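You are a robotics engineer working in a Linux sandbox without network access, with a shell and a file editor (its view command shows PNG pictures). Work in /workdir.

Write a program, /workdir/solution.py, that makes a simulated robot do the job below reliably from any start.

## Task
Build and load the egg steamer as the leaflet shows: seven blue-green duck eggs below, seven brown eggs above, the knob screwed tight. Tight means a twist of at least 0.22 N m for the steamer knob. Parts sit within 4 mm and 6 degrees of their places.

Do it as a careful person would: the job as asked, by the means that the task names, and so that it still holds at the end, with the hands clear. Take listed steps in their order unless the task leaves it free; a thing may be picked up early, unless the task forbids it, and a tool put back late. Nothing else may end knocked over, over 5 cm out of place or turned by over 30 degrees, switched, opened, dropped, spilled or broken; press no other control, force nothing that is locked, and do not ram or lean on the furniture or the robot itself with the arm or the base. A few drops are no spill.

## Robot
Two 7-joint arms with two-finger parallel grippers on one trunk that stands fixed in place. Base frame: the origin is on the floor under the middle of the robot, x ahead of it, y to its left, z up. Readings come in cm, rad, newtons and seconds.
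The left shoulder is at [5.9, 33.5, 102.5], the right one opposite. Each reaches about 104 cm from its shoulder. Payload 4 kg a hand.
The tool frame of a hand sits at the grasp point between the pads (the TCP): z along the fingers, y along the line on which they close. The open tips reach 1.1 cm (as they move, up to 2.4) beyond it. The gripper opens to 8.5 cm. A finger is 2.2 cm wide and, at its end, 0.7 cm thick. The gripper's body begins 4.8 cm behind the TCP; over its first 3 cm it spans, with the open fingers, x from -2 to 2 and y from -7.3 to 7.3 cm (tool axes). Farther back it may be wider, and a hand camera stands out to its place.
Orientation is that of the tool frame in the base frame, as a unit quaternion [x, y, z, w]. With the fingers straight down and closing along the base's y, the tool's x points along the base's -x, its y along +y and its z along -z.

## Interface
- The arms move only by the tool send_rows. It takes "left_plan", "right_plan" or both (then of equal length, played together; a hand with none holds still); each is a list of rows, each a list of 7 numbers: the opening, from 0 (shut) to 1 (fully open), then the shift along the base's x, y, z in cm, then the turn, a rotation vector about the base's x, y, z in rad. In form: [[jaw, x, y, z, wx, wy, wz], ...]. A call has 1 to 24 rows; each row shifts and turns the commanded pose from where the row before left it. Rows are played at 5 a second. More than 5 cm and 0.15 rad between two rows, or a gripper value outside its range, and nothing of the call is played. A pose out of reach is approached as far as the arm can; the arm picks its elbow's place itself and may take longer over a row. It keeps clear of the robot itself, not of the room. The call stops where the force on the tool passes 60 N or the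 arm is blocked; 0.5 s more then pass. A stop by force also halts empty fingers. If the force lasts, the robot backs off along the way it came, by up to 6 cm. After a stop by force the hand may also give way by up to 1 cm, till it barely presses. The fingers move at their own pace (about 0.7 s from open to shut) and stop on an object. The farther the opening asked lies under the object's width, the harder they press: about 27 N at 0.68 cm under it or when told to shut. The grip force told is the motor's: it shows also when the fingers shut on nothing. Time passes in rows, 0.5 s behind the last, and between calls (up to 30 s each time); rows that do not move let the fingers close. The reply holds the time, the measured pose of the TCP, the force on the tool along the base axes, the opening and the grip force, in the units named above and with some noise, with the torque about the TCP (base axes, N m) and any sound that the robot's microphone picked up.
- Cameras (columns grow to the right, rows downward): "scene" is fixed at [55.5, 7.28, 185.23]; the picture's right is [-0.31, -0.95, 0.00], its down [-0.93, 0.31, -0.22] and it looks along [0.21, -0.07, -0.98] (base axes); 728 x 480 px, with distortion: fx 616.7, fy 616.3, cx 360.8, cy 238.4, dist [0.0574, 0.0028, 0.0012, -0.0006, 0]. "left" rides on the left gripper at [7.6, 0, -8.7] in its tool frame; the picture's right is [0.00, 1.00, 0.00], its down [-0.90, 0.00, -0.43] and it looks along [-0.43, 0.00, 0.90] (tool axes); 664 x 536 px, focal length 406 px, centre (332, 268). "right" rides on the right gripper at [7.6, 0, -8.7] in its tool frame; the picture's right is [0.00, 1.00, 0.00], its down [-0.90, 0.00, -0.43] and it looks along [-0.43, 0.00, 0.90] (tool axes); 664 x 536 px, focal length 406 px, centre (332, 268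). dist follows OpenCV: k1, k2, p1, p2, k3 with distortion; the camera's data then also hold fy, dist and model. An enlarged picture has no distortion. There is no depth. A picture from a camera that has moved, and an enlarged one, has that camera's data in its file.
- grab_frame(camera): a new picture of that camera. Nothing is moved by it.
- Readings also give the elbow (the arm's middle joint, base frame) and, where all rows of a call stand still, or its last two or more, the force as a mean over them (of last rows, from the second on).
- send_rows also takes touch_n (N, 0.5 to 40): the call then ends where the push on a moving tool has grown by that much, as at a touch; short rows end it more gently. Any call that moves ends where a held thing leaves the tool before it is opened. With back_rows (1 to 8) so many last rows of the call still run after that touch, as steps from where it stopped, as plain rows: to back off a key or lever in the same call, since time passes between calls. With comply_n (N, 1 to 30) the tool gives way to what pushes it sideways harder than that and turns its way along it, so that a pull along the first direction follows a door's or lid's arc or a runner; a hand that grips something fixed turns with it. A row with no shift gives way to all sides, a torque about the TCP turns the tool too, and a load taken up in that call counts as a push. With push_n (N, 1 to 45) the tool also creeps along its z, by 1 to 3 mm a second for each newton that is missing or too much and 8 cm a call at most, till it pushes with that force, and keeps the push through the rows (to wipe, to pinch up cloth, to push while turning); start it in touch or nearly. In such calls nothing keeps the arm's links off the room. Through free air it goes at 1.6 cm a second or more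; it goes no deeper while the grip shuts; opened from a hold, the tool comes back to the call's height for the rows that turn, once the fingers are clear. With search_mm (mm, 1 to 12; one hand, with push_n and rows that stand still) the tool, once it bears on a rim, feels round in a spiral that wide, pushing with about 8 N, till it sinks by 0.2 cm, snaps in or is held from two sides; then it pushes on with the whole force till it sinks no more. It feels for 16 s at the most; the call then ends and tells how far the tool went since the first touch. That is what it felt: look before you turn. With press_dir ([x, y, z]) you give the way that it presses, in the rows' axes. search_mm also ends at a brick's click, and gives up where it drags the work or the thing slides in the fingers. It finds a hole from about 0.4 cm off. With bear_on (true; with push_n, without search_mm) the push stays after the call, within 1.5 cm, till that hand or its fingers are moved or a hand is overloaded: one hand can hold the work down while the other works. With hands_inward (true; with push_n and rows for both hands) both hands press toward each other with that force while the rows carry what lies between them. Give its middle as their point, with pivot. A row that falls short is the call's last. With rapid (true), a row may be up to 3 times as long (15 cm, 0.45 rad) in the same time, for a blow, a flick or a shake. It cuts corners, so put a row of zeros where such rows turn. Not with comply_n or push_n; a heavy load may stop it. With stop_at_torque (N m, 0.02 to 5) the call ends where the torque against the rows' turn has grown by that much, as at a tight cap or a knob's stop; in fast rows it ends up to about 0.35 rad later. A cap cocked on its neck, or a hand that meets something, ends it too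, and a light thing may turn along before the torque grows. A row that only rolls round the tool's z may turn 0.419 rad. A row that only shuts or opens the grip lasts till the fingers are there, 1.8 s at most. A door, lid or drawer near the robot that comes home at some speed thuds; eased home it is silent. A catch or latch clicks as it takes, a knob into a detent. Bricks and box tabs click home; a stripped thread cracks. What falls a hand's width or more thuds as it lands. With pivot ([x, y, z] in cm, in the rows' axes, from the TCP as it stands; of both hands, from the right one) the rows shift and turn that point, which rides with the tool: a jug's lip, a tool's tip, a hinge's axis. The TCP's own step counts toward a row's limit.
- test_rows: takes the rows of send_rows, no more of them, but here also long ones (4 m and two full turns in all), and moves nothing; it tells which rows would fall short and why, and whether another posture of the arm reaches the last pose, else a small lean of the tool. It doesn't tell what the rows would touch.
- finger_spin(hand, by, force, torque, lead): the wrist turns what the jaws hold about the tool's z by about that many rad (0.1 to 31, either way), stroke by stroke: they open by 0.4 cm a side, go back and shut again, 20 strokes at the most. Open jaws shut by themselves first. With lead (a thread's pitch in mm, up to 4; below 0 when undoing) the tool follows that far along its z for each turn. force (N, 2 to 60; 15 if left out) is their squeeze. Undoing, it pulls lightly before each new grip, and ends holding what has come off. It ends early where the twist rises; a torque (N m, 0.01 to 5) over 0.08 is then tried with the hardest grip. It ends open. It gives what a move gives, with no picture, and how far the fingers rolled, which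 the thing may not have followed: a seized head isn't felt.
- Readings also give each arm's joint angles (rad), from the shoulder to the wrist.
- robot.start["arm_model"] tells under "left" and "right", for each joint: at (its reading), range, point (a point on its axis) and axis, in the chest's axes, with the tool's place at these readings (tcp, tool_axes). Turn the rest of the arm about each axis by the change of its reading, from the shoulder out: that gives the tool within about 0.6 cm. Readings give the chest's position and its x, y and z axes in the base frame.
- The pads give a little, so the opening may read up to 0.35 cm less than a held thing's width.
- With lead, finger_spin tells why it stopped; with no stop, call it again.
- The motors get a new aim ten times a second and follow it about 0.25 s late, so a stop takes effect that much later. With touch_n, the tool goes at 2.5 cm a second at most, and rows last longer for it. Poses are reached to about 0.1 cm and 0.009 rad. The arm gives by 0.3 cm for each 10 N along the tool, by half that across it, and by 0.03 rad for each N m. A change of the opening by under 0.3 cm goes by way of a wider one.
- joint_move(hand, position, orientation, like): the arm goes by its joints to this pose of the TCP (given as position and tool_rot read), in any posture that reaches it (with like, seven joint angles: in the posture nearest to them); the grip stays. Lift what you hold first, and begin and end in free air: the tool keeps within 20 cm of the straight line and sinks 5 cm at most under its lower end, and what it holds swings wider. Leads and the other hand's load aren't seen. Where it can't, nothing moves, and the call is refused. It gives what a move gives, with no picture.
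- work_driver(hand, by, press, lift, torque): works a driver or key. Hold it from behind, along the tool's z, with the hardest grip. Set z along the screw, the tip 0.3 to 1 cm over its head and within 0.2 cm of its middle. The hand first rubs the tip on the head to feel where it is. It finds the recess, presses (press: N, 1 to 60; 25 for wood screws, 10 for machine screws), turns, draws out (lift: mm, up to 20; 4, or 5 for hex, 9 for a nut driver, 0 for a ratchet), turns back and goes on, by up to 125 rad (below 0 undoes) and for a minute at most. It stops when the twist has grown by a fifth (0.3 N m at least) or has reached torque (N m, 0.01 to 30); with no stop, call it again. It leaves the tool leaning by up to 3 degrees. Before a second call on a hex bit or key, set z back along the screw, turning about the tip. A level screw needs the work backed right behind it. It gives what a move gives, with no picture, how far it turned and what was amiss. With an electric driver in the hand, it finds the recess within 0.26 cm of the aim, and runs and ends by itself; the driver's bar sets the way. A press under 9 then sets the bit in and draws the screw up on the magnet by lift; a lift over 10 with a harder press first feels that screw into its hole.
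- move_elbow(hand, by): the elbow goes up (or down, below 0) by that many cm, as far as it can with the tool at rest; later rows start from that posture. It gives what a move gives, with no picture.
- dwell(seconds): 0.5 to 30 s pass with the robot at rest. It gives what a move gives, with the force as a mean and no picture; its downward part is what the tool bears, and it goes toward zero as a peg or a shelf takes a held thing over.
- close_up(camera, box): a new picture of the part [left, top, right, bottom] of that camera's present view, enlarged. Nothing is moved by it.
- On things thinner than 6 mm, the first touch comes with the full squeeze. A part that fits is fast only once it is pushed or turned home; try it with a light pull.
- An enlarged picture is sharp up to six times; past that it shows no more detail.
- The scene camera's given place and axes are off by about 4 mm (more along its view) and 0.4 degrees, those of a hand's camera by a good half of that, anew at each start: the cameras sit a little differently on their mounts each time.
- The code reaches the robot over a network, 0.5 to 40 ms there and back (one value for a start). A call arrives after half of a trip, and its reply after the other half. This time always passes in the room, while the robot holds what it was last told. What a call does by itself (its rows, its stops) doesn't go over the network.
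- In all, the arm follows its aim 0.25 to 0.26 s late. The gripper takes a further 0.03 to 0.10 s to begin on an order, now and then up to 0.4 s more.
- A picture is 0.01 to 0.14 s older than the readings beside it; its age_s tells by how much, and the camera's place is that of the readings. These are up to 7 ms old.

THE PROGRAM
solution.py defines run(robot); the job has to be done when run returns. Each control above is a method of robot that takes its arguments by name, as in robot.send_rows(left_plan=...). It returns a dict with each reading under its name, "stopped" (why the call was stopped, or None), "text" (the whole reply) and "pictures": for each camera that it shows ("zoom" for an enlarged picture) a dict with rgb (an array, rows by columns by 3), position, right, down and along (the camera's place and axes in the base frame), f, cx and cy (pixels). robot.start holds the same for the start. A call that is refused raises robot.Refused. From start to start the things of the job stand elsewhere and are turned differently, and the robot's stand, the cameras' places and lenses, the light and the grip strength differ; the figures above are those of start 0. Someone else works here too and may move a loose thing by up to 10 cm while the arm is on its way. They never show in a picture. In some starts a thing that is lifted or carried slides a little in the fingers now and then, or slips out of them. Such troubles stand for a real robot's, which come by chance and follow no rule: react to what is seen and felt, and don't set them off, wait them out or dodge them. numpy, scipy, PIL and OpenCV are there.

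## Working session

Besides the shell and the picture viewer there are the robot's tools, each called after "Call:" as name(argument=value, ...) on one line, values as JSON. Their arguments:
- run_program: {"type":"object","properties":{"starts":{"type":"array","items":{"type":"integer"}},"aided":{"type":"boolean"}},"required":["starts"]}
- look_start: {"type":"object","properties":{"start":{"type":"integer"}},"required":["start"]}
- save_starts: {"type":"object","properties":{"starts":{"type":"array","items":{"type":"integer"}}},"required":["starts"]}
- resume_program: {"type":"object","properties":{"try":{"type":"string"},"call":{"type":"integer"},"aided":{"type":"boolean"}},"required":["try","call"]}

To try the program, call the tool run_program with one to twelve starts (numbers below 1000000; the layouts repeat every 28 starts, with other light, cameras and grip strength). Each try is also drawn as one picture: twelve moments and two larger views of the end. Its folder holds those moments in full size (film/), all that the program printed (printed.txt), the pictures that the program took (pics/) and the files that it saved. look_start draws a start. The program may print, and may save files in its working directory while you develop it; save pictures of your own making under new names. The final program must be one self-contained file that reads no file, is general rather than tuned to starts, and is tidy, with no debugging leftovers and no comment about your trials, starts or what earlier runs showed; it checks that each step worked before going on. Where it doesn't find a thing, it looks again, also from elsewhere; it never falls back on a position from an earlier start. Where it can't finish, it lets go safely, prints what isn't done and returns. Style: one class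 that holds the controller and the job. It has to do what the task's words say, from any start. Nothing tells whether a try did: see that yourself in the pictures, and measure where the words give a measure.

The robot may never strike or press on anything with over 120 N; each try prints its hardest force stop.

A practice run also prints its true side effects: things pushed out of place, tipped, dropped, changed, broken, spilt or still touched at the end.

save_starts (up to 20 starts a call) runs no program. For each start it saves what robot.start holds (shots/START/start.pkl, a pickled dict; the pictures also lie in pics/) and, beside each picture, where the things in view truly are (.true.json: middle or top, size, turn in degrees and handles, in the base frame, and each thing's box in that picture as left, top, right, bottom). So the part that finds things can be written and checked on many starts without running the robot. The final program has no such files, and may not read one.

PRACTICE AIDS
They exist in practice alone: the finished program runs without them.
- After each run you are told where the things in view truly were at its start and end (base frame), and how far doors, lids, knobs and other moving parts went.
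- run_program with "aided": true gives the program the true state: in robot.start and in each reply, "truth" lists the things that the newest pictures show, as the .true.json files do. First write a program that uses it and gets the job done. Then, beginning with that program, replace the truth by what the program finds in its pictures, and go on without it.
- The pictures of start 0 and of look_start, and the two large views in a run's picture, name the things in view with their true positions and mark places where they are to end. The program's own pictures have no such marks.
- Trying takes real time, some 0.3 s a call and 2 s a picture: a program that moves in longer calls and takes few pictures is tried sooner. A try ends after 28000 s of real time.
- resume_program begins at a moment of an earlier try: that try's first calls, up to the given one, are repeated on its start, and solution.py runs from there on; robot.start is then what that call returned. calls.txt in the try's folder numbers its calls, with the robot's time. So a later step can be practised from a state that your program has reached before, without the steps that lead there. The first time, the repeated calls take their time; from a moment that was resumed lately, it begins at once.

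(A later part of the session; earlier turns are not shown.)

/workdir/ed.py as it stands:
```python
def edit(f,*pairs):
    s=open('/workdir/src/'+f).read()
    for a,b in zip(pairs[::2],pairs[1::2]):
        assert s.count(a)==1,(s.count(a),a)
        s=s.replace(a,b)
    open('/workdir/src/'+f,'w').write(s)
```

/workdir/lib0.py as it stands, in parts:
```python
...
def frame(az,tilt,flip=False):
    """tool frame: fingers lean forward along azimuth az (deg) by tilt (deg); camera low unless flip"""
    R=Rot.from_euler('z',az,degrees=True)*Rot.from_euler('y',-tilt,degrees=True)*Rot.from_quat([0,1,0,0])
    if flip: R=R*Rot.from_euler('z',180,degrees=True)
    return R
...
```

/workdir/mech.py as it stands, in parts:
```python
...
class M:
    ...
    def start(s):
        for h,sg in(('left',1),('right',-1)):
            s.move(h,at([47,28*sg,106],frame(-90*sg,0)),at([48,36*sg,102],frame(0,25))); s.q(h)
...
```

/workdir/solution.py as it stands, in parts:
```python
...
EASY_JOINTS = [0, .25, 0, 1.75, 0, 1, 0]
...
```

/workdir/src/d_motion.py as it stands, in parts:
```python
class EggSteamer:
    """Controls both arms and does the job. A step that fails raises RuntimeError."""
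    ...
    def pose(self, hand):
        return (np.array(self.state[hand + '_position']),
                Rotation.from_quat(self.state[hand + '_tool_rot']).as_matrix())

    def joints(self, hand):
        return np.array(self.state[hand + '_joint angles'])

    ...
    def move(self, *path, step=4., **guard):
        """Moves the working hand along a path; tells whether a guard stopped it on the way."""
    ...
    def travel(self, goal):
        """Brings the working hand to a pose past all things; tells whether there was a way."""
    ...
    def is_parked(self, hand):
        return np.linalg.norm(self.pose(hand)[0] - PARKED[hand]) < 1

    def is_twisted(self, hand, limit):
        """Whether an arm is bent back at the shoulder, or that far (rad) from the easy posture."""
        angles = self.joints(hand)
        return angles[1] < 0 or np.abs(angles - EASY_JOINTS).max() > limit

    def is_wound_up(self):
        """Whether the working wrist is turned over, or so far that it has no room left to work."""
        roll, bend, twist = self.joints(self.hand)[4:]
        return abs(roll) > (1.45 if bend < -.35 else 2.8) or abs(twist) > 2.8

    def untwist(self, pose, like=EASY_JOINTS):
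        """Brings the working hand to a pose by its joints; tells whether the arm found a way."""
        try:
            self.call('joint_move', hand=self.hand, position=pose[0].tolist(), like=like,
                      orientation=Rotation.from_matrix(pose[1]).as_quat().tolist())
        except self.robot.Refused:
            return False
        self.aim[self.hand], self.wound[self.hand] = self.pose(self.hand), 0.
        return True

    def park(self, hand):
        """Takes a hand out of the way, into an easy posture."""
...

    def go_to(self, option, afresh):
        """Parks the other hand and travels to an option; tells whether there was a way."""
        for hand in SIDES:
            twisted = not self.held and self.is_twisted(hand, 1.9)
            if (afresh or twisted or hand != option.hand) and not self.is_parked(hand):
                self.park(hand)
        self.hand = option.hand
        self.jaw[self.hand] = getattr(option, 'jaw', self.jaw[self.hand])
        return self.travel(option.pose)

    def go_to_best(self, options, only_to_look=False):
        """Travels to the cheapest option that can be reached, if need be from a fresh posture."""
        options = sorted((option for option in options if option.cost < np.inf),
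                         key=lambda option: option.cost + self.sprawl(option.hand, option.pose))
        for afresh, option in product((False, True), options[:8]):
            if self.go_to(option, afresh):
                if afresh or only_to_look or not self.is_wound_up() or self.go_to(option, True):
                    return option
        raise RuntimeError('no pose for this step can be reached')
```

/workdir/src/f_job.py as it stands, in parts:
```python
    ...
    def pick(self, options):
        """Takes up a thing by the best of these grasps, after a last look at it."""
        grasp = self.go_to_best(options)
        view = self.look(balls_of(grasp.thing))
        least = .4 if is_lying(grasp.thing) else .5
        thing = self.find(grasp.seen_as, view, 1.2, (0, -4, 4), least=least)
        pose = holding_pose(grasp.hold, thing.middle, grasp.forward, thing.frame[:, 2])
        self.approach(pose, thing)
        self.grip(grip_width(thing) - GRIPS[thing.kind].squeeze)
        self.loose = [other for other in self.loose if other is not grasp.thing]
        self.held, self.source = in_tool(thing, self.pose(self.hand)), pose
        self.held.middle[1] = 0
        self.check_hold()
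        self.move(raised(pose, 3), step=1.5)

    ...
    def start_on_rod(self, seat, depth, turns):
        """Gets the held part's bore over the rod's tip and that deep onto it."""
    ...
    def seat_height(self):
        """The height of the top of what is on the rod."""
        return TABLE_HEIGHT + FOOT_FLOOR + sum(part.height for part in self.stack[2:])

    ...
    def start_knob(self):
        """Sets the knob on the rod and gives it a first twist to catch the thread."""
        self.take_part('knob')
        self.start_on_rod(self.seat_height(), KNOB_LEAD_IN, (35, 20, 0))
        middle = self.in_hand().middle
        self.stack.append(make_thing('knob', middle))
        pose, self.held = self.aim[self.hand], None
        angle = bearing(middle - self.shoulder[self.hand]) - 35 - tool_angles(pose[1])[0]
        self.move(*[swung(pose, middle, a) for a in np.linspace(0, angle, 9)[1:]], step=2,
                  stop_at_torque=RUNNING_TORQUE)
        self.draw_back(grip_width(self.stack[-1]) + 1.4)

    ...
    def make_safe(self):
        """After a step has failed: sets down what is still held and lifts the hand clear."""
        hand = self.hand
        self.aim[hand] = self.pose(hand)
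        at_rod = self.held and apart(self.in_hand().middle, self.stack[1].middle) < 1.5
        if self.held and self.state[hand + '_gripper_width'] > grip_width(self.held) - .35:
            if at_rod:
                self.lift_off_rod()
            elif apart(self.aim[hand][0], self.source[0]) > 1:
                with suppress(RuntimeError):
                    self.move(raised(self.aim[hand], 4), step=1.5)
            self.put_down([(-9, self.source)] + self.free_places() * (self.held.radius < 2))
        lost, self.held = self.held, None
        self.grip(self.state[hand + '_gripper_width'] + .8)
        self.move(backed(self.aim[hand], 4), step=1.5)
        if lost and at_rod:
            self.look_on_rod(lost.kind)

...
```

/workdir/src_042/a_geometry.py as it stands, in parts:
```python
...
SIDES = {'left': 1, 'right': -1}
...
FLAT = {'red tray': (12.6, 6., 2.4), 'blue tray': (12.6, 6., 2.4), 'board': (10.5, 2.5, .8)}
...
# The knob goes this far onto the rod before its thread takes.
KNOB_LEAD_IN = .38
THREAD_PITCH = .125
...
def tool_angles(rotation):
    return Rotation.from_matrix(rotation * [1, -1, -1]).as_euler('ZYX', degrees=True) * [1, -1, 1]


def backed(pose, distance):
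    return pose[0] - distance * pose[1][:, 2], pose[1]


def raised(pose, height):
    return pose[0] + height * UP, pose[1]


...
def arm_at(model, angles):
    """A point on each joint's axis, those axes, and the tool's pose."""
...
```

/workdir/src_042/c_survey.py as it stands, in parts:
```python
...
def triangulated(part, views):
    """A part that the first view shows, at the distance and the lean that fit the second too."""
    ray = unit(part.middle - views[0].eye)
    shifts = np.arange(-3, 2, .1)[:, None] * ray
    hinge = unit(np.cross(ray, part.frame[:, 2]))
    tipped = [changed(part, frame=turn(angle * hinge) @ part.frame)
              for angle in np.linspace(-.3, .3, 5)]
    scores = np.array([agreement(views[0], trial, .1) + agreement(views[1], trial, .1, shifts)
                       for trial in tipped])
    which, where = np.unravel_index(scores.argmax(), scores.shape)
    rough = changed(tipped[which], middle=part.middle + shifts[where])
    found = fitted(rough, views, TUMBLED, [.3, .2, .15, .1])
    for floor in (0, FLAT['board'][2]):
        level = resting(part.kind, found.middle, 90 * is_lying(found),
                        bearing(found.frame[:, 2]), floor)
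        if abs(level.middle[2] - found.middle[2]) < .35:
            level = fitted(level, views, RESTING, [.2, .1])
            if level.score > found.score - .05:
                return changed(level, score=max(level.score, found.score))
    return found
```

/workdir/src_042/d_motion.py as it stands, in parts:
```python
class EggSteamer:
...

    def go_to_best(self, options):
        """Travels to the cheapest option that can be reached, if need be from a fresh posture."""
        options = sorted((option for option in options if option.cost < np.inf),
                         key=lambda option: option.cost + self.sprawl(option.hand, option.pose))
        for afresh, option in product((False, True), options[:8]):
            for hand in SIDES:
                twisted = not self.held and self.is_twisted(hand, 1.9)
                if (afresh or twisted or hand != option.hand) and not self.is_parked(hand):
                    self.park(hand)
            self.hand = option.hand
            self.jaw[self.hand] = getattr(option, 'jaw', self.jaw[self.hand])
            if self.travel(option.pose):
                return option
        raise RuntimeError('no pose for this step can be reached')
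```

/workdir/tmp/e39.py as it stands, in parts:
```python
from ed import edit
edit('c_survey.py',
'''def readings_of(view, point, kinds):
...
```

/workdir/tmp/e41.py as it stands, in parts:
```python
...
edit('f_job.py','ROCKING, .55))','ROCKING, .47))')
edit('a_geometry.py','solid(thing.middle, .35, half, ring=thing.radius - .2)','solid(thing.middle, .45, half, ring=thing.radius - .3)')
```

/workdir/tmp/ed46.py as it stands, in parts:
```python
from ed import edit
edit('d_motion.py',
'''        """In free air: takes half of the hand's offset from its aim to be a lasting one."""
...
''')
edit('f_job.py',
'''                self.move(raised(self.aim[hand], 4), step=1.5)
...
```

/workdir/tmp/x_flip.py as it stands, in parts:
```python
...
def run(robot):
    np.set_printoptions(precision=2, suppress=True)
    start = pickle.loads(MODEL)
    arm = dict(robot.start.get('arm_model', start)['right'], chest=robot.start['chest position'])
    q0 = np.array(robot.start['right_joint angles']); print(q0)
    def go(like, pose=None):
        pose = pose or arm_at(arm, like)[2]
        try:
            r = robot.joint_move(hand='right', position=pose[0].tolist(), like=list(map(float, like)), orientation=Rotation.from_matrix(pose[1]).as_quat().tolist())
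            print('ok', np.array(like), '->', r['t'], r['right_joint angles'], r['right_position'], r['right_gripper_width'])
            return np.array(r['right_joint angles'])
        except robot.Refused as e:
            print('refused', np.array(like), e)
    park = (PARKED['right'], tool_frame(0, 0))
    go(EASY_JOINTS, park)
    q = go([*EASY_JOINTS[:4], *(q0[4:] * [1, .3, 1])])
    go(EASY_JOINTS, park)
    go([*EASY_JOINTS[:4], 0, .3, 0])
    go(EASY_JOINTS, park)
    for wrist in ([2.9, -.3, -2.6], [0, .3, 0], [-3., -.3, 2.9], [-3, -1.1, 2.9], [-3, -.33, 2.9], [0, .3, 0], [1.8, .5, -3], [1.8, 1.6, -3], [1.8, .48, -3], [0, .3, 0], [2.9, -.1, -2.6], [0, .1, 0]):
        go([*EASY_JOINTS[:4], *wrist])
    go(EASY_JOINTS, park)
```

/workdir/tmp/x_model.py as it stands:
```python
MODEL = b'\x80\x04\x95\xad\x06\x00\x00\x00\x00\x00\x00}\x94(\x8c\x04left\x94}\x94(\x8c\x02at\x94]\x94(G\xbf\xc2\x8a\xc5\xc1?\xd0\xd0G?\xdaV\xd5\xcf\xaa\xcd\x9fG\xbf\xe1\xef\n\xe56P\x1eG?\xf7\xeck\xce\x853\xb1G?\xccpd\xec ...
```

Call:
resume_program(try="047_start256", call=544, aided=true)

```text
start 256: the program ran to its end; ended at 935 s after 18 calls; force stops 0; side effects: er knob is still touched; picture: runs/048_start256/film.png
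truly, at the start (base frame, cm): steamer foot middle [76.3, 8.9, 83.1], turned -94.0 degrees; short spacer middle [61.0, 6.1, 75.9], turned -43.0 degrees; duck egg middle [57.7, 45.9, 77.8], turned 9.0 degrees; duck egg middle [57.7, 39.7, 77.8], turned -9.0 degrees; duck egg middle [57.7, 33.5, 77.8], turned 9.0 degrees; duck egg middle [57.7, 27.3, 77.8], turned 24.0 degrees; duck egg middle [63.3, 42.8, 77.9], turned 6.0 degrees; duck egg middle [63.3, 36.6, 77.8], turned 180.0 degrees; duck egg middle [63.3, 30.4, 77.9], turned -6.0 degrees; egg plate middle [82.7, 33.7, 75.0], turned -72.0 degrees; long spacer middle [53.1, 15.9, 74.9], turned -88.0 degrees; hen egg middle [60.5, -7.9, 77.4], turned 88.0 degrees; hen egg middle [60.3, -14.1, 77.5], turned -45.0 degrees; hen egg middle [60.1, -20.3, 77.5], turned 41.0 degrees; hen egg middle [59.9, -26.5, 77.4], turned -148.0 degrees; hen egg middle [66.0, -11.2, 77.5], turned 18.0 degrees
truly, at the end (base frame, cm): steamer foot middle [76.3, 8.9, 83.1], turned -94.0 degrees; short spacer middle [76.3, 8.9, 75.9], turned 68.0 degrees; duck egg middle [73.7, 2.6, 78.7], turned 176.0 degrees; duck egg middle [79.6, 2.9, 78.8], turned -164.0 degrees; duck egg middle [81.3, 13.4, 78.7], turned -56.0 degrees; duck egg middle [75.8, 15.7, 78.7], turned -73.0 degrees; duck egg middle [70.7, 12.8, 78.7], turned -32.0 degrees; duck egg middle [69.7, 7.0, 78.7], turned 59.0 degrees; duck egg middle [82.9, 7.7, 78.8], turned -6.0 degrees; egg plate middle [76.2, 8.9, 78.0], turned -125.0 degrees; long spacer middle [76.3, 8.9, 81.7], turned 60.0 degrees; hen egg middle [79.5, 2.9, 85.9], turned -148.0 degrees; hen egg middle [76.0, 15.6, 85.9], turned 13.0 degrees; hen egg middle [81.4, 13.3, 85.9], turned 138.0 degrees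; hen egg middle [83.0, 7.6, 85.9], turned 43.0 degrees; hen egg middle [70.8, 12.8, 85.8], turned -180.0 degrees
[ 0.79  0.54  1.65  1.95  2.56 -1.3  -2.1 ]
refused [0.   0.25 0.   1.75 0.   1.   0.  ] it found no way there; nothing moved
ok [ 0.    0.25  0.    1.75  2.56 -0.39 -2.1 ] -> 931.0 [0.07, 0.248, 0.087, 1.752, 2.508, -0.403, -2.053] [66.89, -26.45, 109.23] 3.55
refused [0.   0.25 0.   1.75 0.   1.   0.  ] it found no way there; nothing moved
refused [0.   0.25 0.   1.75 0.   0.3  0.  ] it found no way there; nothing moved
refused [0.   0.25 0.   1.75 0.   1.   0.  ] it found no way there; nothing moved
ok [ 0.    0.25  0.    1.75  2.9  -0.3  -2.6 ] -> 933.1 [0.108, 0.25, 0.133, 1.752, 2.794, -0.309, -2.512] [68.21, -30.7, 109.76] 3.55
refused [0.   0.25 0.   1.75 0.   0.3  0.  ] it found no way there; nothing moved
refused [ 0.    0.25  0.    1.75 -3.   -0.3   2.9 ] it found no way there; nothing moved
refused [ 0.    0.25  0.    1.75 -3.   -1.1   2.9 ] it found no way there; nothing moved
refused [ 0.    0.25  0.    1.75 -3.   -0.33  2.9 ] it found no way there; nothing moved
refused [0.   0.25 0.   1.75 0.   0.3  0.  ] it found no way there; nothing moved
refused [ 0.    0.25  0.    1.75  1.8   0.5  -3.  ] it found no way there; nothing moved
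refused [ 0.    0.25  0.    1.75  1.8   1.6  -3.  ] it found no way there; nothing moved
refused [ 0.    0.25  0.    1.75  1.8   0.48 -3.  ] it found no way there; nothing moved
refused [0.   0.25 0.   1.75 0.   0.3  0.  ] it found no way there; nothing moved
ok [ 0.    0.25  0.    1.75  2.9  -0.1  -2.6 ] -> 934.5 [0.047, 0.25, 0.061, 1.752, 2.702, -0.108, -2.407] [71.73, -32.17, 114.59] 3.55
refused [0.   0.25 0.   1.75 0.   0.1  0.  ] it found no way there; nothing moved
refused [0.   0.25 0.   1.75 0.   1.   0.  ] it found no way there; nothing moved
```

```bash
cd /workdir && ./py - <<'EOF'
s = open('tmp/x_flip.py').read()
s = s[:s.index("    go(EASY_JOINTS, park)")] + '''
    for wrist in ([2.5, 0, -2.1], [0, 0, .4], [1.8, 0, -1.4], [1.2, 0, -.8], [.6, 0, -.2], [0, 0, .4], [0, .1, .4], [0, .3, .4]):
        go([*EASY_JOINTS[:4], *wrist])
    go(EASY_JOINTS, park)
'''
open('tmp/x_flip.py', 'w').write(s)
EOF
cat src/[a-w]_*.py tmp/x_model.py tmp/x_flip.py > solution.py
```

```text
(no output)
```

Call:
resume_program(try="047_start256", call=544, aided=true)

```text
start 256: the program ran to its end; ended at 967 s after 9 calls; force stops 0; side effects: er knob is still touched; picture: runs/049_start256/film.png
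truly, at the start (base frame, cm): steamer foot middle [76.3, 8.9, 83.1], turned -94.0 degrees; short spacer middle [61.0, 6.1, 75.9], turned -43.0 degrees; duck egg middle [57.7, 45.9, 77.8], turned 9.0 degrees; duck egg middle [57.7, 39.7, 77.8], turned -9.0 degrees; duck egg middle [57.7, 33.5, 77.8], turned 9.0 degrees; duck egg middle [57.7, 27.3, 77.8], turned 24.0 degrees; duck egg middle [63.3, 42.8, 77.9], turned 6.0 degrees; duck egg middle [63.3, 36.6, 77.8], turned 180.0 degrees; duck egg middle [63.3, 30.4, 77.9], turned -6.0 degrees; egg plate middle [82.7, 33.7, 75.0], turned -72.0 degrees; long spacer middle [53.1, 15.9, 74.9], turned -88.0 degrees; hen egg middle [60.5, -7.9, 77.4], turned 88.0 degrees; hen egg middle [60.3, -14.1, 77.5], turned -45.0 degrees; hen egg middle [60.1, -20.3, 77.5], turned 41.0 degrees; hen egg middle [59.9, -26.5, 77.4], turned -148.0 degrees; hen egg middle [66.0, -11.2, 77.5], turned 18.0 degrees
truly, at the end (base frame, cm): steamer foot middle [76.3, 8.9, 83.1], turned -94.0 degrees; duck egg middle [73.7, 2.6, 78.7], turned 176.0 degrees; duck egg middle [69.7, 7.0, 78.7], turned 59.0 degrees; egg plate middle [76.2, 8.9, 78.0], turned -125.0 degrees; hen egg middle [79.5, 2.9, 85.9], turned -148.0 degrees; hen egg middle [76.0, 15.6, 85.9], turned 13.0 degrees; hen egg middle [81.4, 13.3, 85.9], turned 138.0 degrees; hen egg middle [83.0, 7.6, 85.9], turned 43.0 degrees; hen egg middle [70.8, 12.8, 85.8], turned -180.0 degrees; hen egg middle [69.7, 7.0, 85.8], turned -161.0 degrees; hen egg middle [73.6, 2.6, 85.8], turned -53.0 degrees; egg plate middle [76.3, 8.8, 85.5], turned 28.0 degrees; grip sleeve middle [76.3, 8.9, 88.7], turned -126.0 degrees; steamer knob middle [37.5, -43.0, 96.5], turned -105.0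 degrees; duck egg tray middle [60.7, 36.2, 75.2], turned -89.0 degrees; hen egg tray middle [62.9, -17.5, 75.2], turned -92.0 degrees
[ 0.79  0.54  1.65  1.95  2.56 -1.3  -2.1 ]
ok [ 0.    0.25  0.    1.75  2.5   0.   -2.1 ] -> 932.2 [0.016, 0.25, 0.021, 1.749, 2.098, -0.005, -1.7] [73.14, -32.89, 117.24] 3.55
ok [0.   0.25 0.   1.75 0.   0.   0.4 ] -> 938.9 [0.017, 0.25, 0.021, 1.749, 2.098, -0.005, -1.702] [73.14, -32.9, 117.21] 3.55
ok [ 0.    0.25  0.    1.75  1.8   0.   -1.4 ] -> 940.8 [0.017, 0.25, 0.021, 1.749, 2.098, -0.005, -1.702] [73.14, -32.9, 117.21] 3.55
ok [ 0.    0.25  0.    1.75  1.2   0.   -0.8 ] -> 944.2 [0.017, 0.25, 0.021, 1.749, 2.098, -0.005, -1.702] [73.14, -32.9, 117.21] 3.55
ok [ 0.    0.25  0.    1.75  0.6   0.   -0.2 ] -> 949.3 [0.017, 0.25, 0.021, 1.749, 2.098, -0.005, -1.7] [73.14, -32.9, 117.21] 3.55
ok [0.   0.25 0.   1.75 0.   0.   0.4 ] -> 956.0 [0.017, 0.25, 0.021, 1.749, 2.098, -0.005, -1.7] [73.14, -32.9, 117.21] 3.55
ok [0.   0.25 0.   1.75 0.   0.1  0.4 ] -> 962.8 [-0.002, 0.25, -0.003, 1.751, 0.04, 0.099, 0.358] [71.7, -32.89, 114.55] 3.55
ok [0.   0.25 0.   1.75 0.   0.3  0.4 ] -> 964.1 [-0.014, 0.251, -0.021, 1.745, 0.037, 0.305, 0.363] [68.05, -32.87, 109.59] 3.55
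ok [0.   0.25 0.   1.75 0.   1.   0.  ] -> 967.0 [-0.22, 0.138, 0.101, 1.936, -0.019, 1.066, 0.33] [37.97, -43.02, 98.04] 3.55
```

```bash
cd /workdir && ./py - <<'EOF'
s = open('tmp/x_flip.py').read()
s = s[:s.index("    for wrist in")] + '''
    def seq(*ws):
        print('--')
        for wrist in ws:
            go(EASY_JOINTS, park) if wrist is None else go([*EASY_JOINTS[:4], *wrist])
    seq([2.6, -.3, -2.1], [3, -.3, -2.6], [3, 0, -2.6], None, [0, .1, .4], None)
    seq([0, .2, 0], [-1, .2, 1], [-2, .2, 2], [-2.9, .2, 2.9], [-2.9, -.3, 2.9], [-2.9, 0, 2.9], [0, .1, 0], None)
    seq([0, .2, 0], [1, .2, -1.5], [1.8, .2, -3], [1.8, 1.6, -3], [1.8, 0, -3], [0, .1, 0], [0, .1, -1.2], None)
    seq([0, .2, 0], [1, .2, -1], [2, .2, -2], [3, .2, -2.8], [3, 1.1, -2.8], [3, 0, -2.8], [0, .1, 0], [0, .1, .2], None)
'''
s = s.replace("print('ok', np.array(like), '->', r['t'], r['right_joint angles'], r['right_position'], r['right_gripper_width'])", "print('ok', np.array(like)[4:], r['t'], np.round(r['right_joint angles'][4:], 1))").replace("np.array(like), e)", "np.array(like)[4:])")
open('tmp/x_flip.py', 'w').write(s)
EOF
cat src/[a-w]_*.py tmp/x_model.py tmp/x_flip.py > solution.py
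```

```text
(no output)
```

Call:
resume_program(try="047_start256", call=544, aided=true)

```text
start 256: the program ran to its end; ended at 963 s after 31 calls; force stops 0; side effects: er knob is still touched; picture: runs/050_start256/film.png
truly, at the start (base frame, cm): steamer foot middle [76.3, 8.9, 83.1], turned -94.0 degrees; short spacer middle [61.0, 6.1, 75.9], turned -43.0 degrees; duck egg middle [57.7, 45.9, 77.8], turned 9.0 degrees; duck egg middle [57.7, 39.7, 77.8], turned -9.0 degrees; duck egg middle [57.7, 33.5, 77.8], turned 9.0 degrees; duck egg middle [57.7, 27.3, 77.8], turned 24.0 degrees; duck egg middle [63.3, 42.8, 77.9], turned 6.0 degrees; duck egg middle [63.3, 36.6, 77.8], turned 180.0 degrees; duck egg middle [63.3, 30.4, 77.9], turned -6.0 degrees; egg plate middle [82.7, 33.7, 75.0], turned -72.0 degrees; long spacer middle [53.1, 15.9, 74.9], turned -88.0 degrees; hen egg middle [60.5, -7.9, 77.4], turned 88.0 degrees; hen egg middle [60.3, -14.1, 77.5], turned -45.0 degrees; hen egg middle [60.1, -20.3, 77.5], turned 41.0 degrees; hen egg middle [59.9, -26.5, 77.4], turned -148.0 degrees; hen egg middle [66.0, -11.2, 77.5], turned 18.0 degrees
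truly, at the end (base frame, cm): steamer foot middle [76.3, 8.9, 83.1], turned -94.0 degrees; duck egg middle [73.7, 2.6, 78.7], turned 176.0 degrees; duck egg middle [69.7, 7.0, 78.7], turned 59.0 degrees; egg plate middle [76.2, 8.9, 78.0], turned -125.0 degrees; hen egg middle [79.5, 2.9, 85.9], turned -148.0 degrees; hen egg middle [76.0, 15.6, 85.9], turned 13.0 degrees; hen egg middle [81.4, 13.3, 85.9], turned 138.0 degrees; hen egg middle [83.0, 7.6, 85.9], turned 43.0 degrees; hen egg middle [70.8, 12.8, 85.8], turned -180.0 degrees; hen egg middle [69.7, 7.0, 85.8], turned -161.0 degrees; hen egg middle [73.6, 2.6, 85.8], turned -53.0 degrees; egg plate middle [76.3, 8.8, 85.5], turned 28.0 degrees; grip sleeve middle [76.3, 8.9, 88.7], turned -126.0 degrees; steamer knob middle [74.3, -32.9, 116.2], turned -111.0 degrees; duck egg tray middle [60.7, 36.2, 75.2], turned -89.0 degrees; peg board middle [59.5, 11.4, 74.9], turned -88.0 degrees
[ 0.79  0.54  1.65  1.95  2.56 -1.3  -2.1 ]
--
ok [ 2.6 -0.3 -2.1] 931.3 [ 2.6 -0.3 -2.1]
ok [ 3.  -0.3 -2.6] 932.8 [ 2.7 -0.3 -2.4]
ok [ 3.   0.  -2.6] 934.5 [ 2.7 -0.  -2.3]
refused [0. 1. 0.]
refused [0.  0.1 0.4]
refused [0. 1. 0.]
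--
refused [0.  0.2 0. ]
refused [-1.   0.2  1. ]
refused [-2.   0.2  2. ]
refused [-2.9  0.2  2.9]
refused [-2.9 -0.3  2.9]
ok [-2.9  0.   2.9] 950.7 [ 2.5  0.  -2.4]
refused [0.  0.1 0. ]
refused [0. 1. 0.]
--
refused [0.  0.2 0. ]
refused [ 1.   0.2 -1.5]
refused [ 1.8  0.2 -3. ]
refused [ 1.8  1.6 -3. ]
refused [ 1.8  0.  -3. ]
refused [0.  0.1 0. ]
refused [ 0.   0.1 -1.2]
refused [0. 1. 0.]
--
refused [0.  0.2 0. ]
refused [ 1.   0.2 -1. ]
ok [ 2.   0.2 -2. ] 953.0 [ 2.   0.2 -2. ]
ok [ 3.   0.2 -2.8] 955.9 [ 2.7  0.2 -2.5]
ok [ 3.   1.1 -2.8] 959.2 [ 3.   1.1 -2.8]
ok [ 3.   0.  -2.8] 963.1 [ 2.8 -0.  -2.6]
refused [0.  0.1 0. ]
refused [0.  0.1 0.2]
refused [0. 1. 0.]
```

```bash
cd /workdir && cp src_042/e_looking.py src/ && cat > tmp/ed47.py <<'EOF'
from ed import edit
edit('d_motion.py',
'''    def go_to(self, option, afresh):
        """Parks the other hand and travels to an option; tells whether there was a way."""
        for hand in SIDES:
            twisted = not self.held and self.is_twisted(hand, 1.9)
            if (afresh or twisted or hand != option.hand) and not self.is_parked(hand):
                self.park(hand)
        self.hand = option.hand
        self.jaw[self.hand] = getattr(option, 'jaw', self.jaw[self.hand])
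        return self.travel(option.pose)

    def go_to_best(self, options, only_to_look=False):
''', '''    def go_to_best(self, options):
''',
'''            if self.go_to(option, afresh):
                if afresh or only_to_look or not self.is_wound_up() or self.go_to(option, True):
                    return option
''',
'''            for hand in SIDES:
                twisted = not self.held and self.is_twisted(hand, 1.9)
                if (afresh or twisted or hand != option.hand) and not self.is_parked(hand):
                    self.park(hand)
            self.hand = option.hand
            self.jaw[self.hand] = getattr(option, 'jaw', self.jaw[self.hand])
            if self.travel(option.pose):
                return option
''',
'(1.45 if bend < -.35 else 2.8)', '(1.45 if bend < -.2 else 2.8)',
'''    def untwist(self, pose, like=EASY_JOINTS):
''',
'''    def eased(self, pose):
        """The pose, turned a little if a joint of the working arm is at its end."""
        arm, angles = self.arms[self.hand], self.joints(self.hand)
        limits = np.array(arm['range'])[:, 1] - .1
        now, then = (arm_at(arm, q)[2][1] for q in (angles, angles.clip(-limits, limits)))
        return pose[0], then @ now.T @ pose[1]

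    def untwist(self, pose, like=EASY_JOINTS):
''')
edit('f_job.py',
'''        grasp = self.go_to_best(options)
''',
'''        grasp = self.go_to_best(options)
        if self.is_wound_up():
            self.park(self.hand)
            grasp = self.go_to_best(options)
''',
'self.move(raised(self.aim[hand], 4), step=1.5)', 'self.move(self.eased(raised(self.aim[hand], 4)), step=1.5)',
'self.move(backed(self.aim[hand], 4), step=1.5)', 'self.move(self.eased(backed(self.aim[hand], 4)), step=1.5)',
'self.start_on_rod(self.seat_height(), KNOB_LEAD_IN, (35, 20, 0))', 'self.start_on_rod(self.seat_height(), KNOB_LEAD_IN / 2, (35, 20, 0))')
edit('a_geometry.py', 'KNOB_LEAD_IN = .38', 'KNOB_LEAD_IN = .5')
edit('c_survey.py',
'''    for floor in (0, FLAT['board'][2]):
''',
'''    leeway = .15 if abs(found.frame[2, 2]) > .97 else .05
    for floor in (0, FLAT['board'][2]):
''', 'level.score > found.score - .05', 'level.score > found.score - leeway')
EOF
./py tmp/ed47.py; awk 'length>100' src/[a-w]_*.py
cat > tmp/x_ease.py <<'EOF'

import pickle
def run(robot):
    np.set_printoptions(precision=2, suppress=True)
    self = EggSteamer.__new__(EggSteamer)
    self.robot, self.state, self.hand, self.held = robot, dict(robot.start), 'right', None
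    self.aim = {h: self.pose(h) for h in SIDES}; self.jaw = dict(right=3.84)
    self.arms = {'right': dict(robot.start.get('arm_model', pickle.loads(MODEL))['right'], chest=robot.start['chest position'])}
    for k in range(4):
        p = raised(self.aim['right'], 4)
        try: self.move(self.eased(p) if k == 1 else p, step=1.5)
        except RuntimeError as e: print(e)
        print(k, self.pose('right')[0], tool_angles(self.pose('right')[1]), self.joints('right'))
EOF
cat src/[a-w]_*.py tmp/x_model.py tmp/x_ease.py > solution.py
```

```text
(no output)
```

Call:
resume_program(try="042_start18", call=337, aided=true)

```text
start 18: the program ran to its end; ended at 583 s after 4 calls; force stops 0; side effects: er hen0 is still touched; picture: runs/051_start18/film.png
truly, at the start (base frame, cm): steamer foot middle [82.0, 4.3, 83.1], turned -105.0 degrees; short spacer middle [54.7, 9.2, 75.1], turned -81.0 degrees; duck egg middle [59.4, 41.2, 77.8], turned 7.0 degrees; duck egg middle [59.2, 35.0, 77.8], turned -10.0 degrees; duck egg middle [59.1, 28.8, 77.8], turned 8.0 degrees; duck egg middle [58.9, 22.6, 77.8], turned 22.0 degrees; duck egg middle [64.9, 38.0, 77.9], turned 5.0 degrees; duck egg middle [64.7, 31.8, 77.8], turned 179.0 degrees; duck egg middle [64.6, 25.6, 77.9], turned -8.0 degrees; egg plate middle [81.5, 30.6, 75.0], turned -104.0 degrees; long spacer middle [64.1, 1.2, 76.7], turned 53.0 degrees; hen egg middle [60.4, -15.6, 77.4], turned 78.0 degrees; hen egg middle [59.1, -21.6, 77.5], turned -54.0 degrees; hen egg middle [57.9, -27.7, 77.5], turned 31.0 degrees; hen egg middle [56.6, -33.8, 77.4], turned -158.0 degrees; hen egg middle [65.2, -19.7, 77.5], turned 8.0 degrees
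truly, at the end (base frame, cm): steamer foot middle [82.0, 4.3, 83.1], turned -105.0 degrees; duck egg middle [85.6, -1.5, 78.7], turned -45.0 degrees; duck egg middle [79.7, -2.1, 78.7], turned -29.0 degrees; duck egg middle [86.8, 9.1, 78.8], turned 139.0 degrees; duck egg middle [81.2, 11.0, 78.8], turned -141.0 degrees; duck egg middle [76.2, 7.9, 78.8], turned 33.0 degrees; duck egg middle [75.6, 2.0, 78.7], turned -157.0 degrees; duck egg middle [88.7, 3.5, 78.7], turned -35.0 degrees; egg plate middle [82.0, 4.3, 78.0], turned 135.0 degrees; hen egg middle [75.8, -5.6, 105.0], turned 139.0 degrees; hen egg middle [59.1, -21.6, 77.5], turned 10.0 degrees; hen egg middle [57.9, -27.7, 77.5], turned 45.0 degrees; hen egg middle [56.6, -33.8, 77.4], turned -133.0 degrees; hen egg middle [65.2, -19.7, 77.5], turned 44.0 degrees; hen egg middle [64.0, -25.8, 77.4], turned 166.0 degrees; hen egg middle [62.7, -31.9, 77.5], turned -75.0 degrees
the right hand did not get where it was sent
0 [75.57 -6.21 94.6 ] [48.55 35.14  0.38] [-0.22  1.42 -1.86  1.13 -1.54 -1.28  3.06]
1 [75.46 -6.19 98.72] [41.04 34.8   4.39] [-0.2   1.35 -1.87  1.07 -1.59 -1.33  2.98]
2 [ 75.46  -6.11 102.67] [41.04 34.8   4.39] [-0.17  1.29 -1.89  0.98 -1.64 -1.37  3.01]
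3 [ 75.48  -6.09 106.7 ] [41.03 34.69  4.44] [-0.13  1.23 -1.92  0.88 -1.65 -1.44  3.06]
```

```bash
cd /workdir && ./mk
```

```text
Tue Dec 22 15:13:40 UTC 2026
```

Call:
run_program(starts=[42,43,44,45,46,74,70,292], aided=true)

```text
start 42: the program ran to its end; ended at 1088 s after 636 calls; force stops 0; side effects: none; picture: runs/052_start42/film.png
truly, at the start (base frame, cm): steamer foot middle [86.5, 0.9, 83.1], turned 96.0 degrees; short spacer middle [57.2, 19.1, 75.1], turned -16.0 degrees; duck egg middle [63.2, 35.5, 77.8], turned 12.0 degrees; duck egg middle [63.7, 29.3, 77.8], turned -5.0 degrees; duck egg middle [64.1, 23.1, 77.8], turned 13.0 degrees; duck egg middle [64.5, 16.9, 77.8], turned 28.0 degrees; duck egg middle [69.0, 32.7, 77.9], turned 10.0 degrees; duck egg middle [69.4, 26.5, 77.8], turned -176.0 degrees; duck egg middle [69.9, 20.4, 77.9], turned -3.0 degrees; egg plate middle [86.3, 28.2, 75.0], turned 173.0 degrees; long spacer middle [72.3, 2.8, 76.7], turned -92.0 degrees; hen egg middle [64.2, -19.0, 77.4], turned 104.0 degrees; hen egg middle [65.7, -25.1, 77.5], turned -29.0 degrees; hen egg middle [67.2, -31.1, 77.5], turned 57.0 degrees; hen egg middle [68.7, -37.1, 77.4], turned -133.0 degrees; hen egg middle [70.4, -20.7, 77.5], turned 34.0 degrees
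truly, at the end (base frame, cm): steamer foot middle [86.5, 0.9, 83.1], turned 96.0 degrees; short spacer middle [86.5, 0.9, 75.9], turned 7.0 degrees; duck egg middle [91.9, 4.9, 78.7], turned -100.0 degrees; duck egg middle [92.9, -0.8, 78.8], turned -39.0 degrees; duck egg middle [89.2, -5.4, 78.7], turned -20.0 degrees; duck egg middle [86.7, 7.6, 78.8], turned -55.0 degrees; duck egg middle [81.3, 5.3, 78.7], turned -6.0 degrees; duck egg middle [79.8, -0.4, 78.8], turned -163.0 degrees; duck egg middle [83.3, -5.2, 78.7], turned -37.0 degrees; egg plate middle [86.5, 0.8, 78.0], turned 75.0 degrees; long spacer middle [86.5, 0.8, 81.7], turned 141.0 degrees; hen egg middle [83.4, -5.2, 85.8], turned 131.0 degrees; hen egg middle [89.3, -5.2, 85.8], turned 54.0 degrees; hen egg middle [91.8, 5.1, 85.9], turned -29.0 degrees; hen egg middle [86.6, 7.7, 85.8], turned 54.0 degrees; hen egg middle [93.1, -0.7, 85.8], turned -30.0 degrees
The steamer is built.

start 43: the program ran to its end; ended at 1150 s after 629 calls; force stops 0; side effects: none; picture: runs/052_start43/film.png
truly, at the start (base frame, cm): steamer foot middle [79.9, 5.3, 83.1], turned -83.0 degrees; short spacer middle [52.1, -10.9, 75.1], turned 10.0 degrees; duck egg middle [57.8, 37.9, 77.8], turned 7.0 degrees; duck egg middle [57.7, 31.7, 77.8], turned -10.0 degrees; duck egg middle [57.5, 25.5, 77.8], turned 8.0 degrees; duck egg middle [57.4, 19.3, 77.8], turned 22.0 degrees; duck egg middle [63.4, 34.7, 77.9], turned 5.0 degrees; duck egg middle [63.2, 28.5, 77.8], turned 179.0 degrees; duck egg middle [63.0, 22.3, 77.9], turned -8.0 degrees; egg plate middle [82.1, 31.2, 75.0], turned 70.0 degrees; long spacer middle [52.3, -22.4, 76.7], turned 80.0 degrees; hen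 egg middle [58.2, -15.5, 77.4], turned 89.0 degrees; hen egg middle [58.1, -21.7, 77.5], turned -43.0 degrees; hen egg middle [58.1, -27.9, 77.5], turned 42.0 degrees; hen egg middle [58.0, -34.1, 77.4], turned -147.0 degrees; hen egg middle [63.7, -18.6, 77.5], turned 19.0 degrees
truly, at the end (base frame, cm): steamer foot middle [79.9, 5.3, 83.1], turned -83.0 degrees; short spacer middle [80.0, 5.2, 75.9], turned 43.0 degrees; duck egg middle [77.0, -0.9, 78.7], turned 133.0 degrees; duck egg middle [82.9, -0.9, 78.7], turned -150.0 degrees; duck egg middle [85.2, 9.5, 78.7], turned -51.0 degrees; duck egg middle [79.9, 12.0, 78.7], turned 167.0 degrees; duck egg middle [74.6, 9.4, 78.8], turned 47.0 degrees; duck egg middle [73.3, 3.7, 78.8], turned 65.0 degrees; duck egg middle [86.5, 3.7, 78.7], turned 2.0 degrees; egg plate middle [79.9, 5.2, 78.0], turned -26.0 degrees; hen egg middle [77.0, -0.9, 85.8], turned -135.0 degrees; hen egg middle [82.9, -0.8, 85.8], turned -134.0 degrees; hen egg middle [85.1, 9.6, 85.8], turned 55.0 degrees; hen egg middle [79.8, 12.1, 85.8], turned 54.0 degrees; hen egg middle [86.5, 3.9, 85.8], turned -10.0 degrees; hen egg middle [74.5, 9.5, 85.8], turned 118.0 degrees
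The steamer is built.

start 44: the program ran to its end; ended at 1162 s after 646 calls; force stops 0; side effects: none; picture: runs/052_start44/film.png
truly, at the start (base frame, cm): steamer foot middle [76.7, 1.0, 83.1], turned -96.0 degrees; short spacer middle [52.9, 4.8, 75.1], turned -169.0 degrees; duck egg middle [56.7, 37.2, 77.8], turned 7.0 degrees; duck egg middle [56.5, 31.0, 77.8], turned -11.0 degrees; duck egg middle [56.4, 24.8, 77.8], turned 7.0 degrees; duck egg middle [56.2, 18.6, 77.8], turned 22.0 degrees; duck egg middle [62.2, 33.9, 77.9], turned 5.0 degrees; duck egg middle [62.1, 27.7, 77.8], turned 178.0 degrees; duck egg middle [61.9, 21.5, 77.9], turned -8.0 degrees; egg plate middle [77.8, 27.6, 75.0], turned -88.0 degrees; long spacer middle [54.7, 11.3, 76.7], turned -33.0 degrees; hen egg middle [58.1, -17.4, 77.4], turned 90.0 degrees; hen egg middle [58.1, -23.6, 77.5], turned -42.0 degrees; hen egg middle [58.2, -29.8, 77.5], turned 43.0 degrees; hen egg middle [58.2, -36.0, 77.4], turned -146.0 degrees; hen egg middle [63.7, -20.5, 77.5], turned 20.0 degrees
truly, at the end (base frame, cm): steamer foot middle [76.7, 1.0, 83.1], turned -96.0 degrees; short spacer middle [76.7, 1.0, 75.9], turned -83.0 degrees; duck egg middle [71.5, 5.4, 78.7], turned 117.0 degrees; duck egg middle [79.4, -5.2, 78.7], turned -126.0 degrees; duck egg middle [82.1, 5.0, 78.7], turned -17.0 degrees; duck egg middle [76.9, 7.8, 78.7], turned 60.0 degrees; duck egg middle [70.0, -0.3, 78.7], turned -178.0 degrees; duck egg middle [73.5, -5.0, 78.7], turned -126.0 degrees; duck egg middle [83.2, -0.7, 78.7], turned -25.0 degrees; egg plate middle [76.7, 1.0, 78.0], turned 126.0 degrees; long spacer middle [76.7, 1.0, 81.7], turned -164.0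 degrees; hen egg middle [79.3, -5.3, 85.8], turned -125.0 degrees; hen egg middle [83.3, -1.0, 85.8], turned 72.0 degrees; hen egg middle [77.2, 7.8, 85.8], turned 163.0 degrees; hen egg middle [71.7, 5.5, 85.8], turned 150.0 degrees; hen egg middle [82.3, 4.8, 85.9], turned 13.0 degrees
The steamer is built.

start 45: the program ran to its end; ended at 1145 s after 630 calls; force stops 0; side effects: none; picture: runs/052_start45/film.png
truly, at the start (base frame, cm): steamer foot middle [82.8, -10.0, 83.1], turned -76.0 degrees; short spacer middle [54.1, -3.7, 75.1], turned -134.0 degrees; duck egg middle [57.1, 30.0, 77.8], turned 7.0 degrees; duck egg middle [56.9, 23.8, 77.8], turned -9.0 degrees; duck egg middle [56.7, 17.6, 77.8], turned 7.0 degrees; duck egg middle [56.5, 11.4, 77.8], turned 26.0 degrees; duck egg middle [62.6, 26.7, 77.9], turned 4.0 degrees; duck egg middle [62.4, 20.5, 77.8], turned 177.0 degrees; duck egg middle [62.2, 14.3, 77.9], turned -7.0 degrees; egg plate middle [80.3, 27.5, 75.0], turned -22.0 degrees; long spacer middle [59.7, 5.6, 74.9], turned -180.0 degrees; hen egg middle [63.4, -32.5, 77.4], turned 72.0 degrees; hen egg middle [61.5, -38.4, 77.5], turned -61.0 degrees; hen egg middle [59.6, -44.3, 77.5], turned 25.0 degrees; hen egg middle [57.7, -50.2, 77.4], turned -164.0 degrees; hen egg middle [67.8, -37.2, 77.5], turned 2.0 degrees
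truly, at the end (base frame, cm): steamer foot middle [82.8, -10.0, 83.1], turned -76.0 degrees; short spacer middle [82.9, -10.1, 75.9], turned -81.0 degrees; duck egg middle [78.1, -5.1, 78.7], turned -33.0 degrees; duck egg middle [84.8, -16.5, 78.7], turned -111.0 degrees; duck egg middle [88.7, -6.6, 78.7], turned -10.0 degrees; duck egg middle [83.7, -3.3, 78.7], turned -21.0 degrees; duck egg middle [76.0, -10.6, 78.7], turned -163.0 degrees; duck egg middle [79.0, -15.7, 78.8], turned -111.0 degrees; duck egg middle [89.1, -12.5, 78.7], turned 4.0 degrees; egg plate middle [82.8, -10.0, 78.0], turned -86.0 degrees; long spacer middle [82.8, -10.1, 81.7], turned 113.0 degrees; hen egg middle [79.2, -15.7, 85.8], turned 168.0 degrees; hen egg middle [88.6, -6.3, 85.9], turned 29.0 degrees; hen egg middle [89.3, -12.2, 85.9], turned 97.0 degrees; hen egg middle [85.1, -16.4, 85.8], turned 77.0 degrees; hen egg middle [83.6, -3.2, 85.8], turned 56.0 degrees
The steamer is built.

start 46: the program ran to its end; ended at 1248 s after 669 calls; force stops 0; side effects: none; picture: runs/052_start46/film.png
truly, at the start (base frame, cm): steamer foot middle [82.0, 4.3, 83.1], turned -105.0 degrees; short spacer middle [54.7, 9.2, 75.1], turned -81.0 degrees; duck egg middle [59.4, 41.2, 77.8], turned 7.0 degrees; duck egg middle [59.2, 35.0, 77.8], turned -10.0 degrees; duck egg middle [59.1, 28.8, 77.8], turned 8.0 degrees; duck egg middle [58.9, 22.6, 77.8], turned 22.0 degrees; duck egg middle [64.9, 38.0, 77.9], turned 5.0 degrees; duck egg middle [64.7, 31.8, 77.8], turned 179.0 degrees; duck egg middle [64.6, 25.6, 77.9], turned -8.0 degrees; egg plate middle [81.5, 30.6, 75.0], turned -104.0 degrees; long spacer middle [64.1, 1.2, 76.7], turned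 53.0 degrees; hen egg middle [60.4, -15.6, 77.4], turned 78.0 degrees; hen egg middle [59.1, -21.6, 77.5], turned -54.0 degrees; hen egg middle [57.9, -27.7, 77.5], turned 31.0 degrees; hen egg middle [56.6, -33.8, 77.4], turned -158.0 degrees; hen egg middle [65.2, -19.7, 77.5], turned 8.0 degrees
truly, at the end (base frame, cm): steamer foot middle [82.0, 4.3, 83.1], turned -106.0 degrees; short spacer middle [82.1, 4.2, 75.9], turned -15.0 degrees; duck egg middle [84.8, -1.9, 78.7], turned -26.0 degrees; duck egg middle [78.9, -1.8, 78.7], turned 1.0 degrees; duck egg middle [87.4, 8.4, 78.7], turned 126.0 degrees; duck egg middle [82.1, 11.0, 78.7], turned 149.0 degrees; duck egg middle [76.7, 8.6, 78.7], turned -9.0 degrees; duck egg middle [75.3, 2.8, 78.7], turned 167.0 degrees; duck egg middle [88.5, 2.7, 78.7], turned -40.0 degrees; egg plate middle [82.0, 4.2, 78.0], turned 128.0 degrees; long spacer middle [82.1, 4.3, 81.7], turned -56.0 degrees; hen egg middle [79.0, -1.8, 85.8], turned -145.0 degrees; hen egg middle [88.6, 2.8, 85.8], turned 29.0 degrees; hen egg middle [87.3, 8.5, 85.8], turned 13.0 degrees; hen egg middle [84.9, -1.8, 85.8], turned -38.0 degrees; hen egg middle [75.3, 2.9, 85.8], turned -166.0 degrees
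Setback: the rod is not where it was expected.
The steamer is built.

start 74: the program ran to its end; ended at 1138 s after 622 calls; force stops 0; side effects: none; picture: runs/052_start74/film.png
truly, at the start (base frame, cm): steamer foot middle [82.0, 4.3, 83.1], turned -105.0 degrees; short spacer middle [54.7, 9.2, 75.1], turned -81.0 degrees; duck egg middle [59.4, 41.2, 77.8], turned 7.0 degrees; duck egg middle [59.2, 35.0, 77.8], turned -10.0 degrees; duck egg middle [59.1, 28.8, 77.8], turned 8.0 degrees; duck egg middle [58.9, 22.6, 77.8], turned 22.0 degrees; duck egg middle [64.9, 38.0, 77.9], turned 5.0 degrees; duck egg middle [64.7, 31.8, 77.8], turned 179.0 degrees; duck egg middle [64.6, 25.6, 77.9], turned -8.0 degrees; egg plate middle [81.5, 30.6, 75.0], turned -104.0 degrees; long spacer middle [64.1, 1.2, 76.7], turned 53.0 degrees; hen egg middle [60.4, -15.6, 77.4], turned 78.0 degrees; hen egg middle [59.1, -21.6, 77.5], turned -54.0 degrees; hen egg middle [57.9, -27.7, 77.5], turned 31.0 degrees; hen egg middle [56.6, -33.8, 77.4], turned -158.0 degrees; hen egg middle [65.2, -19.7, 77.5], turned 8.0 degrees
truly, at the end (base frame, cm): steamer foot middle [82.1, 4.4, 83.1], turned -106.0 degrees; short spacer middle [82.2, 4.4, 75.9], turned 8.0 degrees; duck egg middle [85.0, -1.8, 78.7], turned -155.0 degrees; duck egg middle [79.2, -1.7, 78.7], turned -134.0 degrees; duck egg middle [87.4, 8.6, 78.7], turned -64.0 degrees; duck egg middle [82.2, 11.1, 78.8], turned 133.0 degrees; duck egg middle [76.8, 8.7, 78.8], turned 5.0 degrees; duck egg middle [75.4, 2.9, 78.8], turned 42.0 degrees; duck egg middle [88.7, 2.8, 78.7], turned -50.0 degrees; egg plate middle [82.1, 4.4, 78.0], turned 128.0 degrees; long spacer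 middle [82.1, 4.4, 81.7], turned -45.0 degrees; hen egg middle [79.0, -1.6, 85.8], turned -122.0 degrees; hen egg middle [88.7, 2.8, 85.9], turned -103.0 degrees; hen egg middle [87.5, 8.5, 85.8], turned -18.0 degrees; hen egg middle [84.9, -1.7, 85.8], turned -43.0 degrees; hen egg middle [75.4, 3.1, 85.8], turned -34.0 degrees
The steamer is built.

start 70: the program ran to its end; ended at 1131 s after 647 calls; force stops 0; side effects: none; picture: runs/052_start70/film.png
truly, at the start (base frame, cm): steamer foot middle [86.5, 0.9, 83.1], turned 96.0 degrees; short spacer middle [57.2, 19.1, 75.1], turned -16.0 degrees; duck egg middle [63.2, 35.5, 77.8], turned 12.0 degrees; duck egg middle [63.7, 29.3, 77.8], turned -5.0 degrees; duck egg middle [64.1, 23.1, 77.8], turned 13.0 degrees; duck egg middle [64.5, 16.9, 77.8], turned 28.0 degrees; duck egg middle [69.0, 32.7, 77.9], turned 10.0 degrees; duck egg middle [69.4, 26.5, 77.8], turned -176.0 degrees; duck egg middle [69.9, 20.4, 77.9], turned -3.0 degrees; egg plate middle [86.3, 28.2, 75.0], turned 173.0 degrees; long spacer middle [72.3, 2.8, 76.7], turned -92.0 degrees; hen egg middle [64.2, -19.0, 77.4], turned 104.0 degrees; hen egg middle [65.7, -25.1, 77.5], turned -29.0 degrees; hen egg middle [67.2, -31.1, 77.5], turned 57.0 degrees; hen egg middle [68.7, -37.1, 77.4], turned -133.0 degrees; hen egg middle [70.4, -20.7, 77.5], turned 34.0 degrees
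truly, at the end (base frame, cm): steamer foot middle [86.5, 0.9, 83.1], turned 96.0 degrees; short spacer middle [86.5, 0.9, 75.9], turned 20.0 degrees; duck egg middle [91.9, 4.9, 78.7], turned -68.0 degrees; duck egg middle [93.0, -0.9, 78.7], turned 26.0 degrees; duck egg middle [89.2, -5.4, 78.7], turned -106.0 degrees; duck egg middle [86.7, 7.6, 78.7], turned 94.0 degrees; duck egg middle [81.3, 5.3, 78.7], turned 173.0 degrees; duck egg middle [79.8, -0.4, 78.8], turned -94.0 degrees; duck egg middle [83.2, -5.2, 78.7], turned 14.0 degrees; egg plate middle [86.5, 0.9, 78.0], turned 75.0 degrees; hen egg middle [83.3, -5.1, 85.8], turned -167.0 degrees; hen egg middle [89.2, -5.3, 85.8], turned -33.0 degrees; hen egg middle [92.0, 5.0, 85.8], turned 126.0 degrees; hen egg middle [86.7, 7.7, 85.8], turned 33.0 degrees; hen egg middle [93.0, -0.8, 85.8], turned -20.0 degrees; hen egg middle [81.3, 5.4, 85.8], turned 151.0 degrees
The steamer is built.

start 292: the program ran to its end; ended at 1162 s after 654 calls; force stops 0; side effects: none; picture: runs/052_start292/film.png
truly, at the start (base frame, cm): steamer foot middle [74.1, 7.3, 83.1], turned -89.0 degrees; short spacer middle [54.5, -8.8, 75.1], turned 33.0 degrees; duck egg middle [58.1, 40.8, 77.8], turned 9.0 degrees; duck egg middle [58.1, 34.6, 77.8], turned -9.0 degrees; duck egg middle [58.1, 28.4, 77.8], turned 9.0 degrees; duck egg middle [58.1, 22.2, 77.8], turned 24.0 degrees; duck egg middle [63.7, 37.7, 77.9], turned 6.0 degrees; duck egg middle [63.7, 31.5, 77.8], turned 180.0 degrees; duck egg middle [63.7, 25.3, 77.9], turned -6.0 degrees; egg plate middle [79.5, 29.5, 75.0], turned -90.0 degrees; long spacer middle [51.3, 11.5, 76.7], turned 110.0 degrees; hen egg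 middle [59.0, -16.1, 77.4], turned 92.0 degrees; hen egg middle [59.2, -22.3, 77.5], turned -41.0 degrees; hen egg middle [59.4, -28.5, 77.5], turned 45.0 degrees; hen egg middle [59.6, -34.7, 77.4], turned -144.0 degrees; hen egg middle [64.7, -19.0, 77.5], turned 22.0 degrees
truly, at the end (base frame, cm): steamer foot middle [74.1, 7.3, 83.1], turned -89.0 degrees; duck egg middle [79.4, 11.5, 78.7], turned -52.0 degrees; duck egg middle [80.7, 5.7, 78.7], turned -101.0 degrees; duck egg middle [77.0, 1.1, 78.7], turned -81.0 degrees; duck egg middle [74.2, 14.1, 78.7], turned 143.0 degrees; duck egg middle [68.8, 11.6, 78.7], turned -168.0 degrees; duck egg middle [67.5, 5.8, 78.8], turned -162.0 degrees; duck egg middle [71.1, 1.2, 78.7], turned -74.0 degrees; egg plate middle [74.1, 7.3, 78.0], turned 179.0 degrees; long spacer middle [74.2, 7.3, 81.7], turned 16.0 degrees; hen egg middle [76.9, 1.0, 85.8], turned 57.0 degrees; hen egg middle [80.7, 5.5, 85.8], turned 104.0 degrees; hen egg middle [74.4, 14.0, 85.8], turned 165.0 degrees; hen egg middle [69.0, 11.7, 85.8], turned 180.0 degrees; hen egg middle [79.6, 11.3, 85.9], turned 102.0 degrees; hen egg middle [67.5, 6.0, 85.8], turned 162.0 degrees
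The steamer is built.
```

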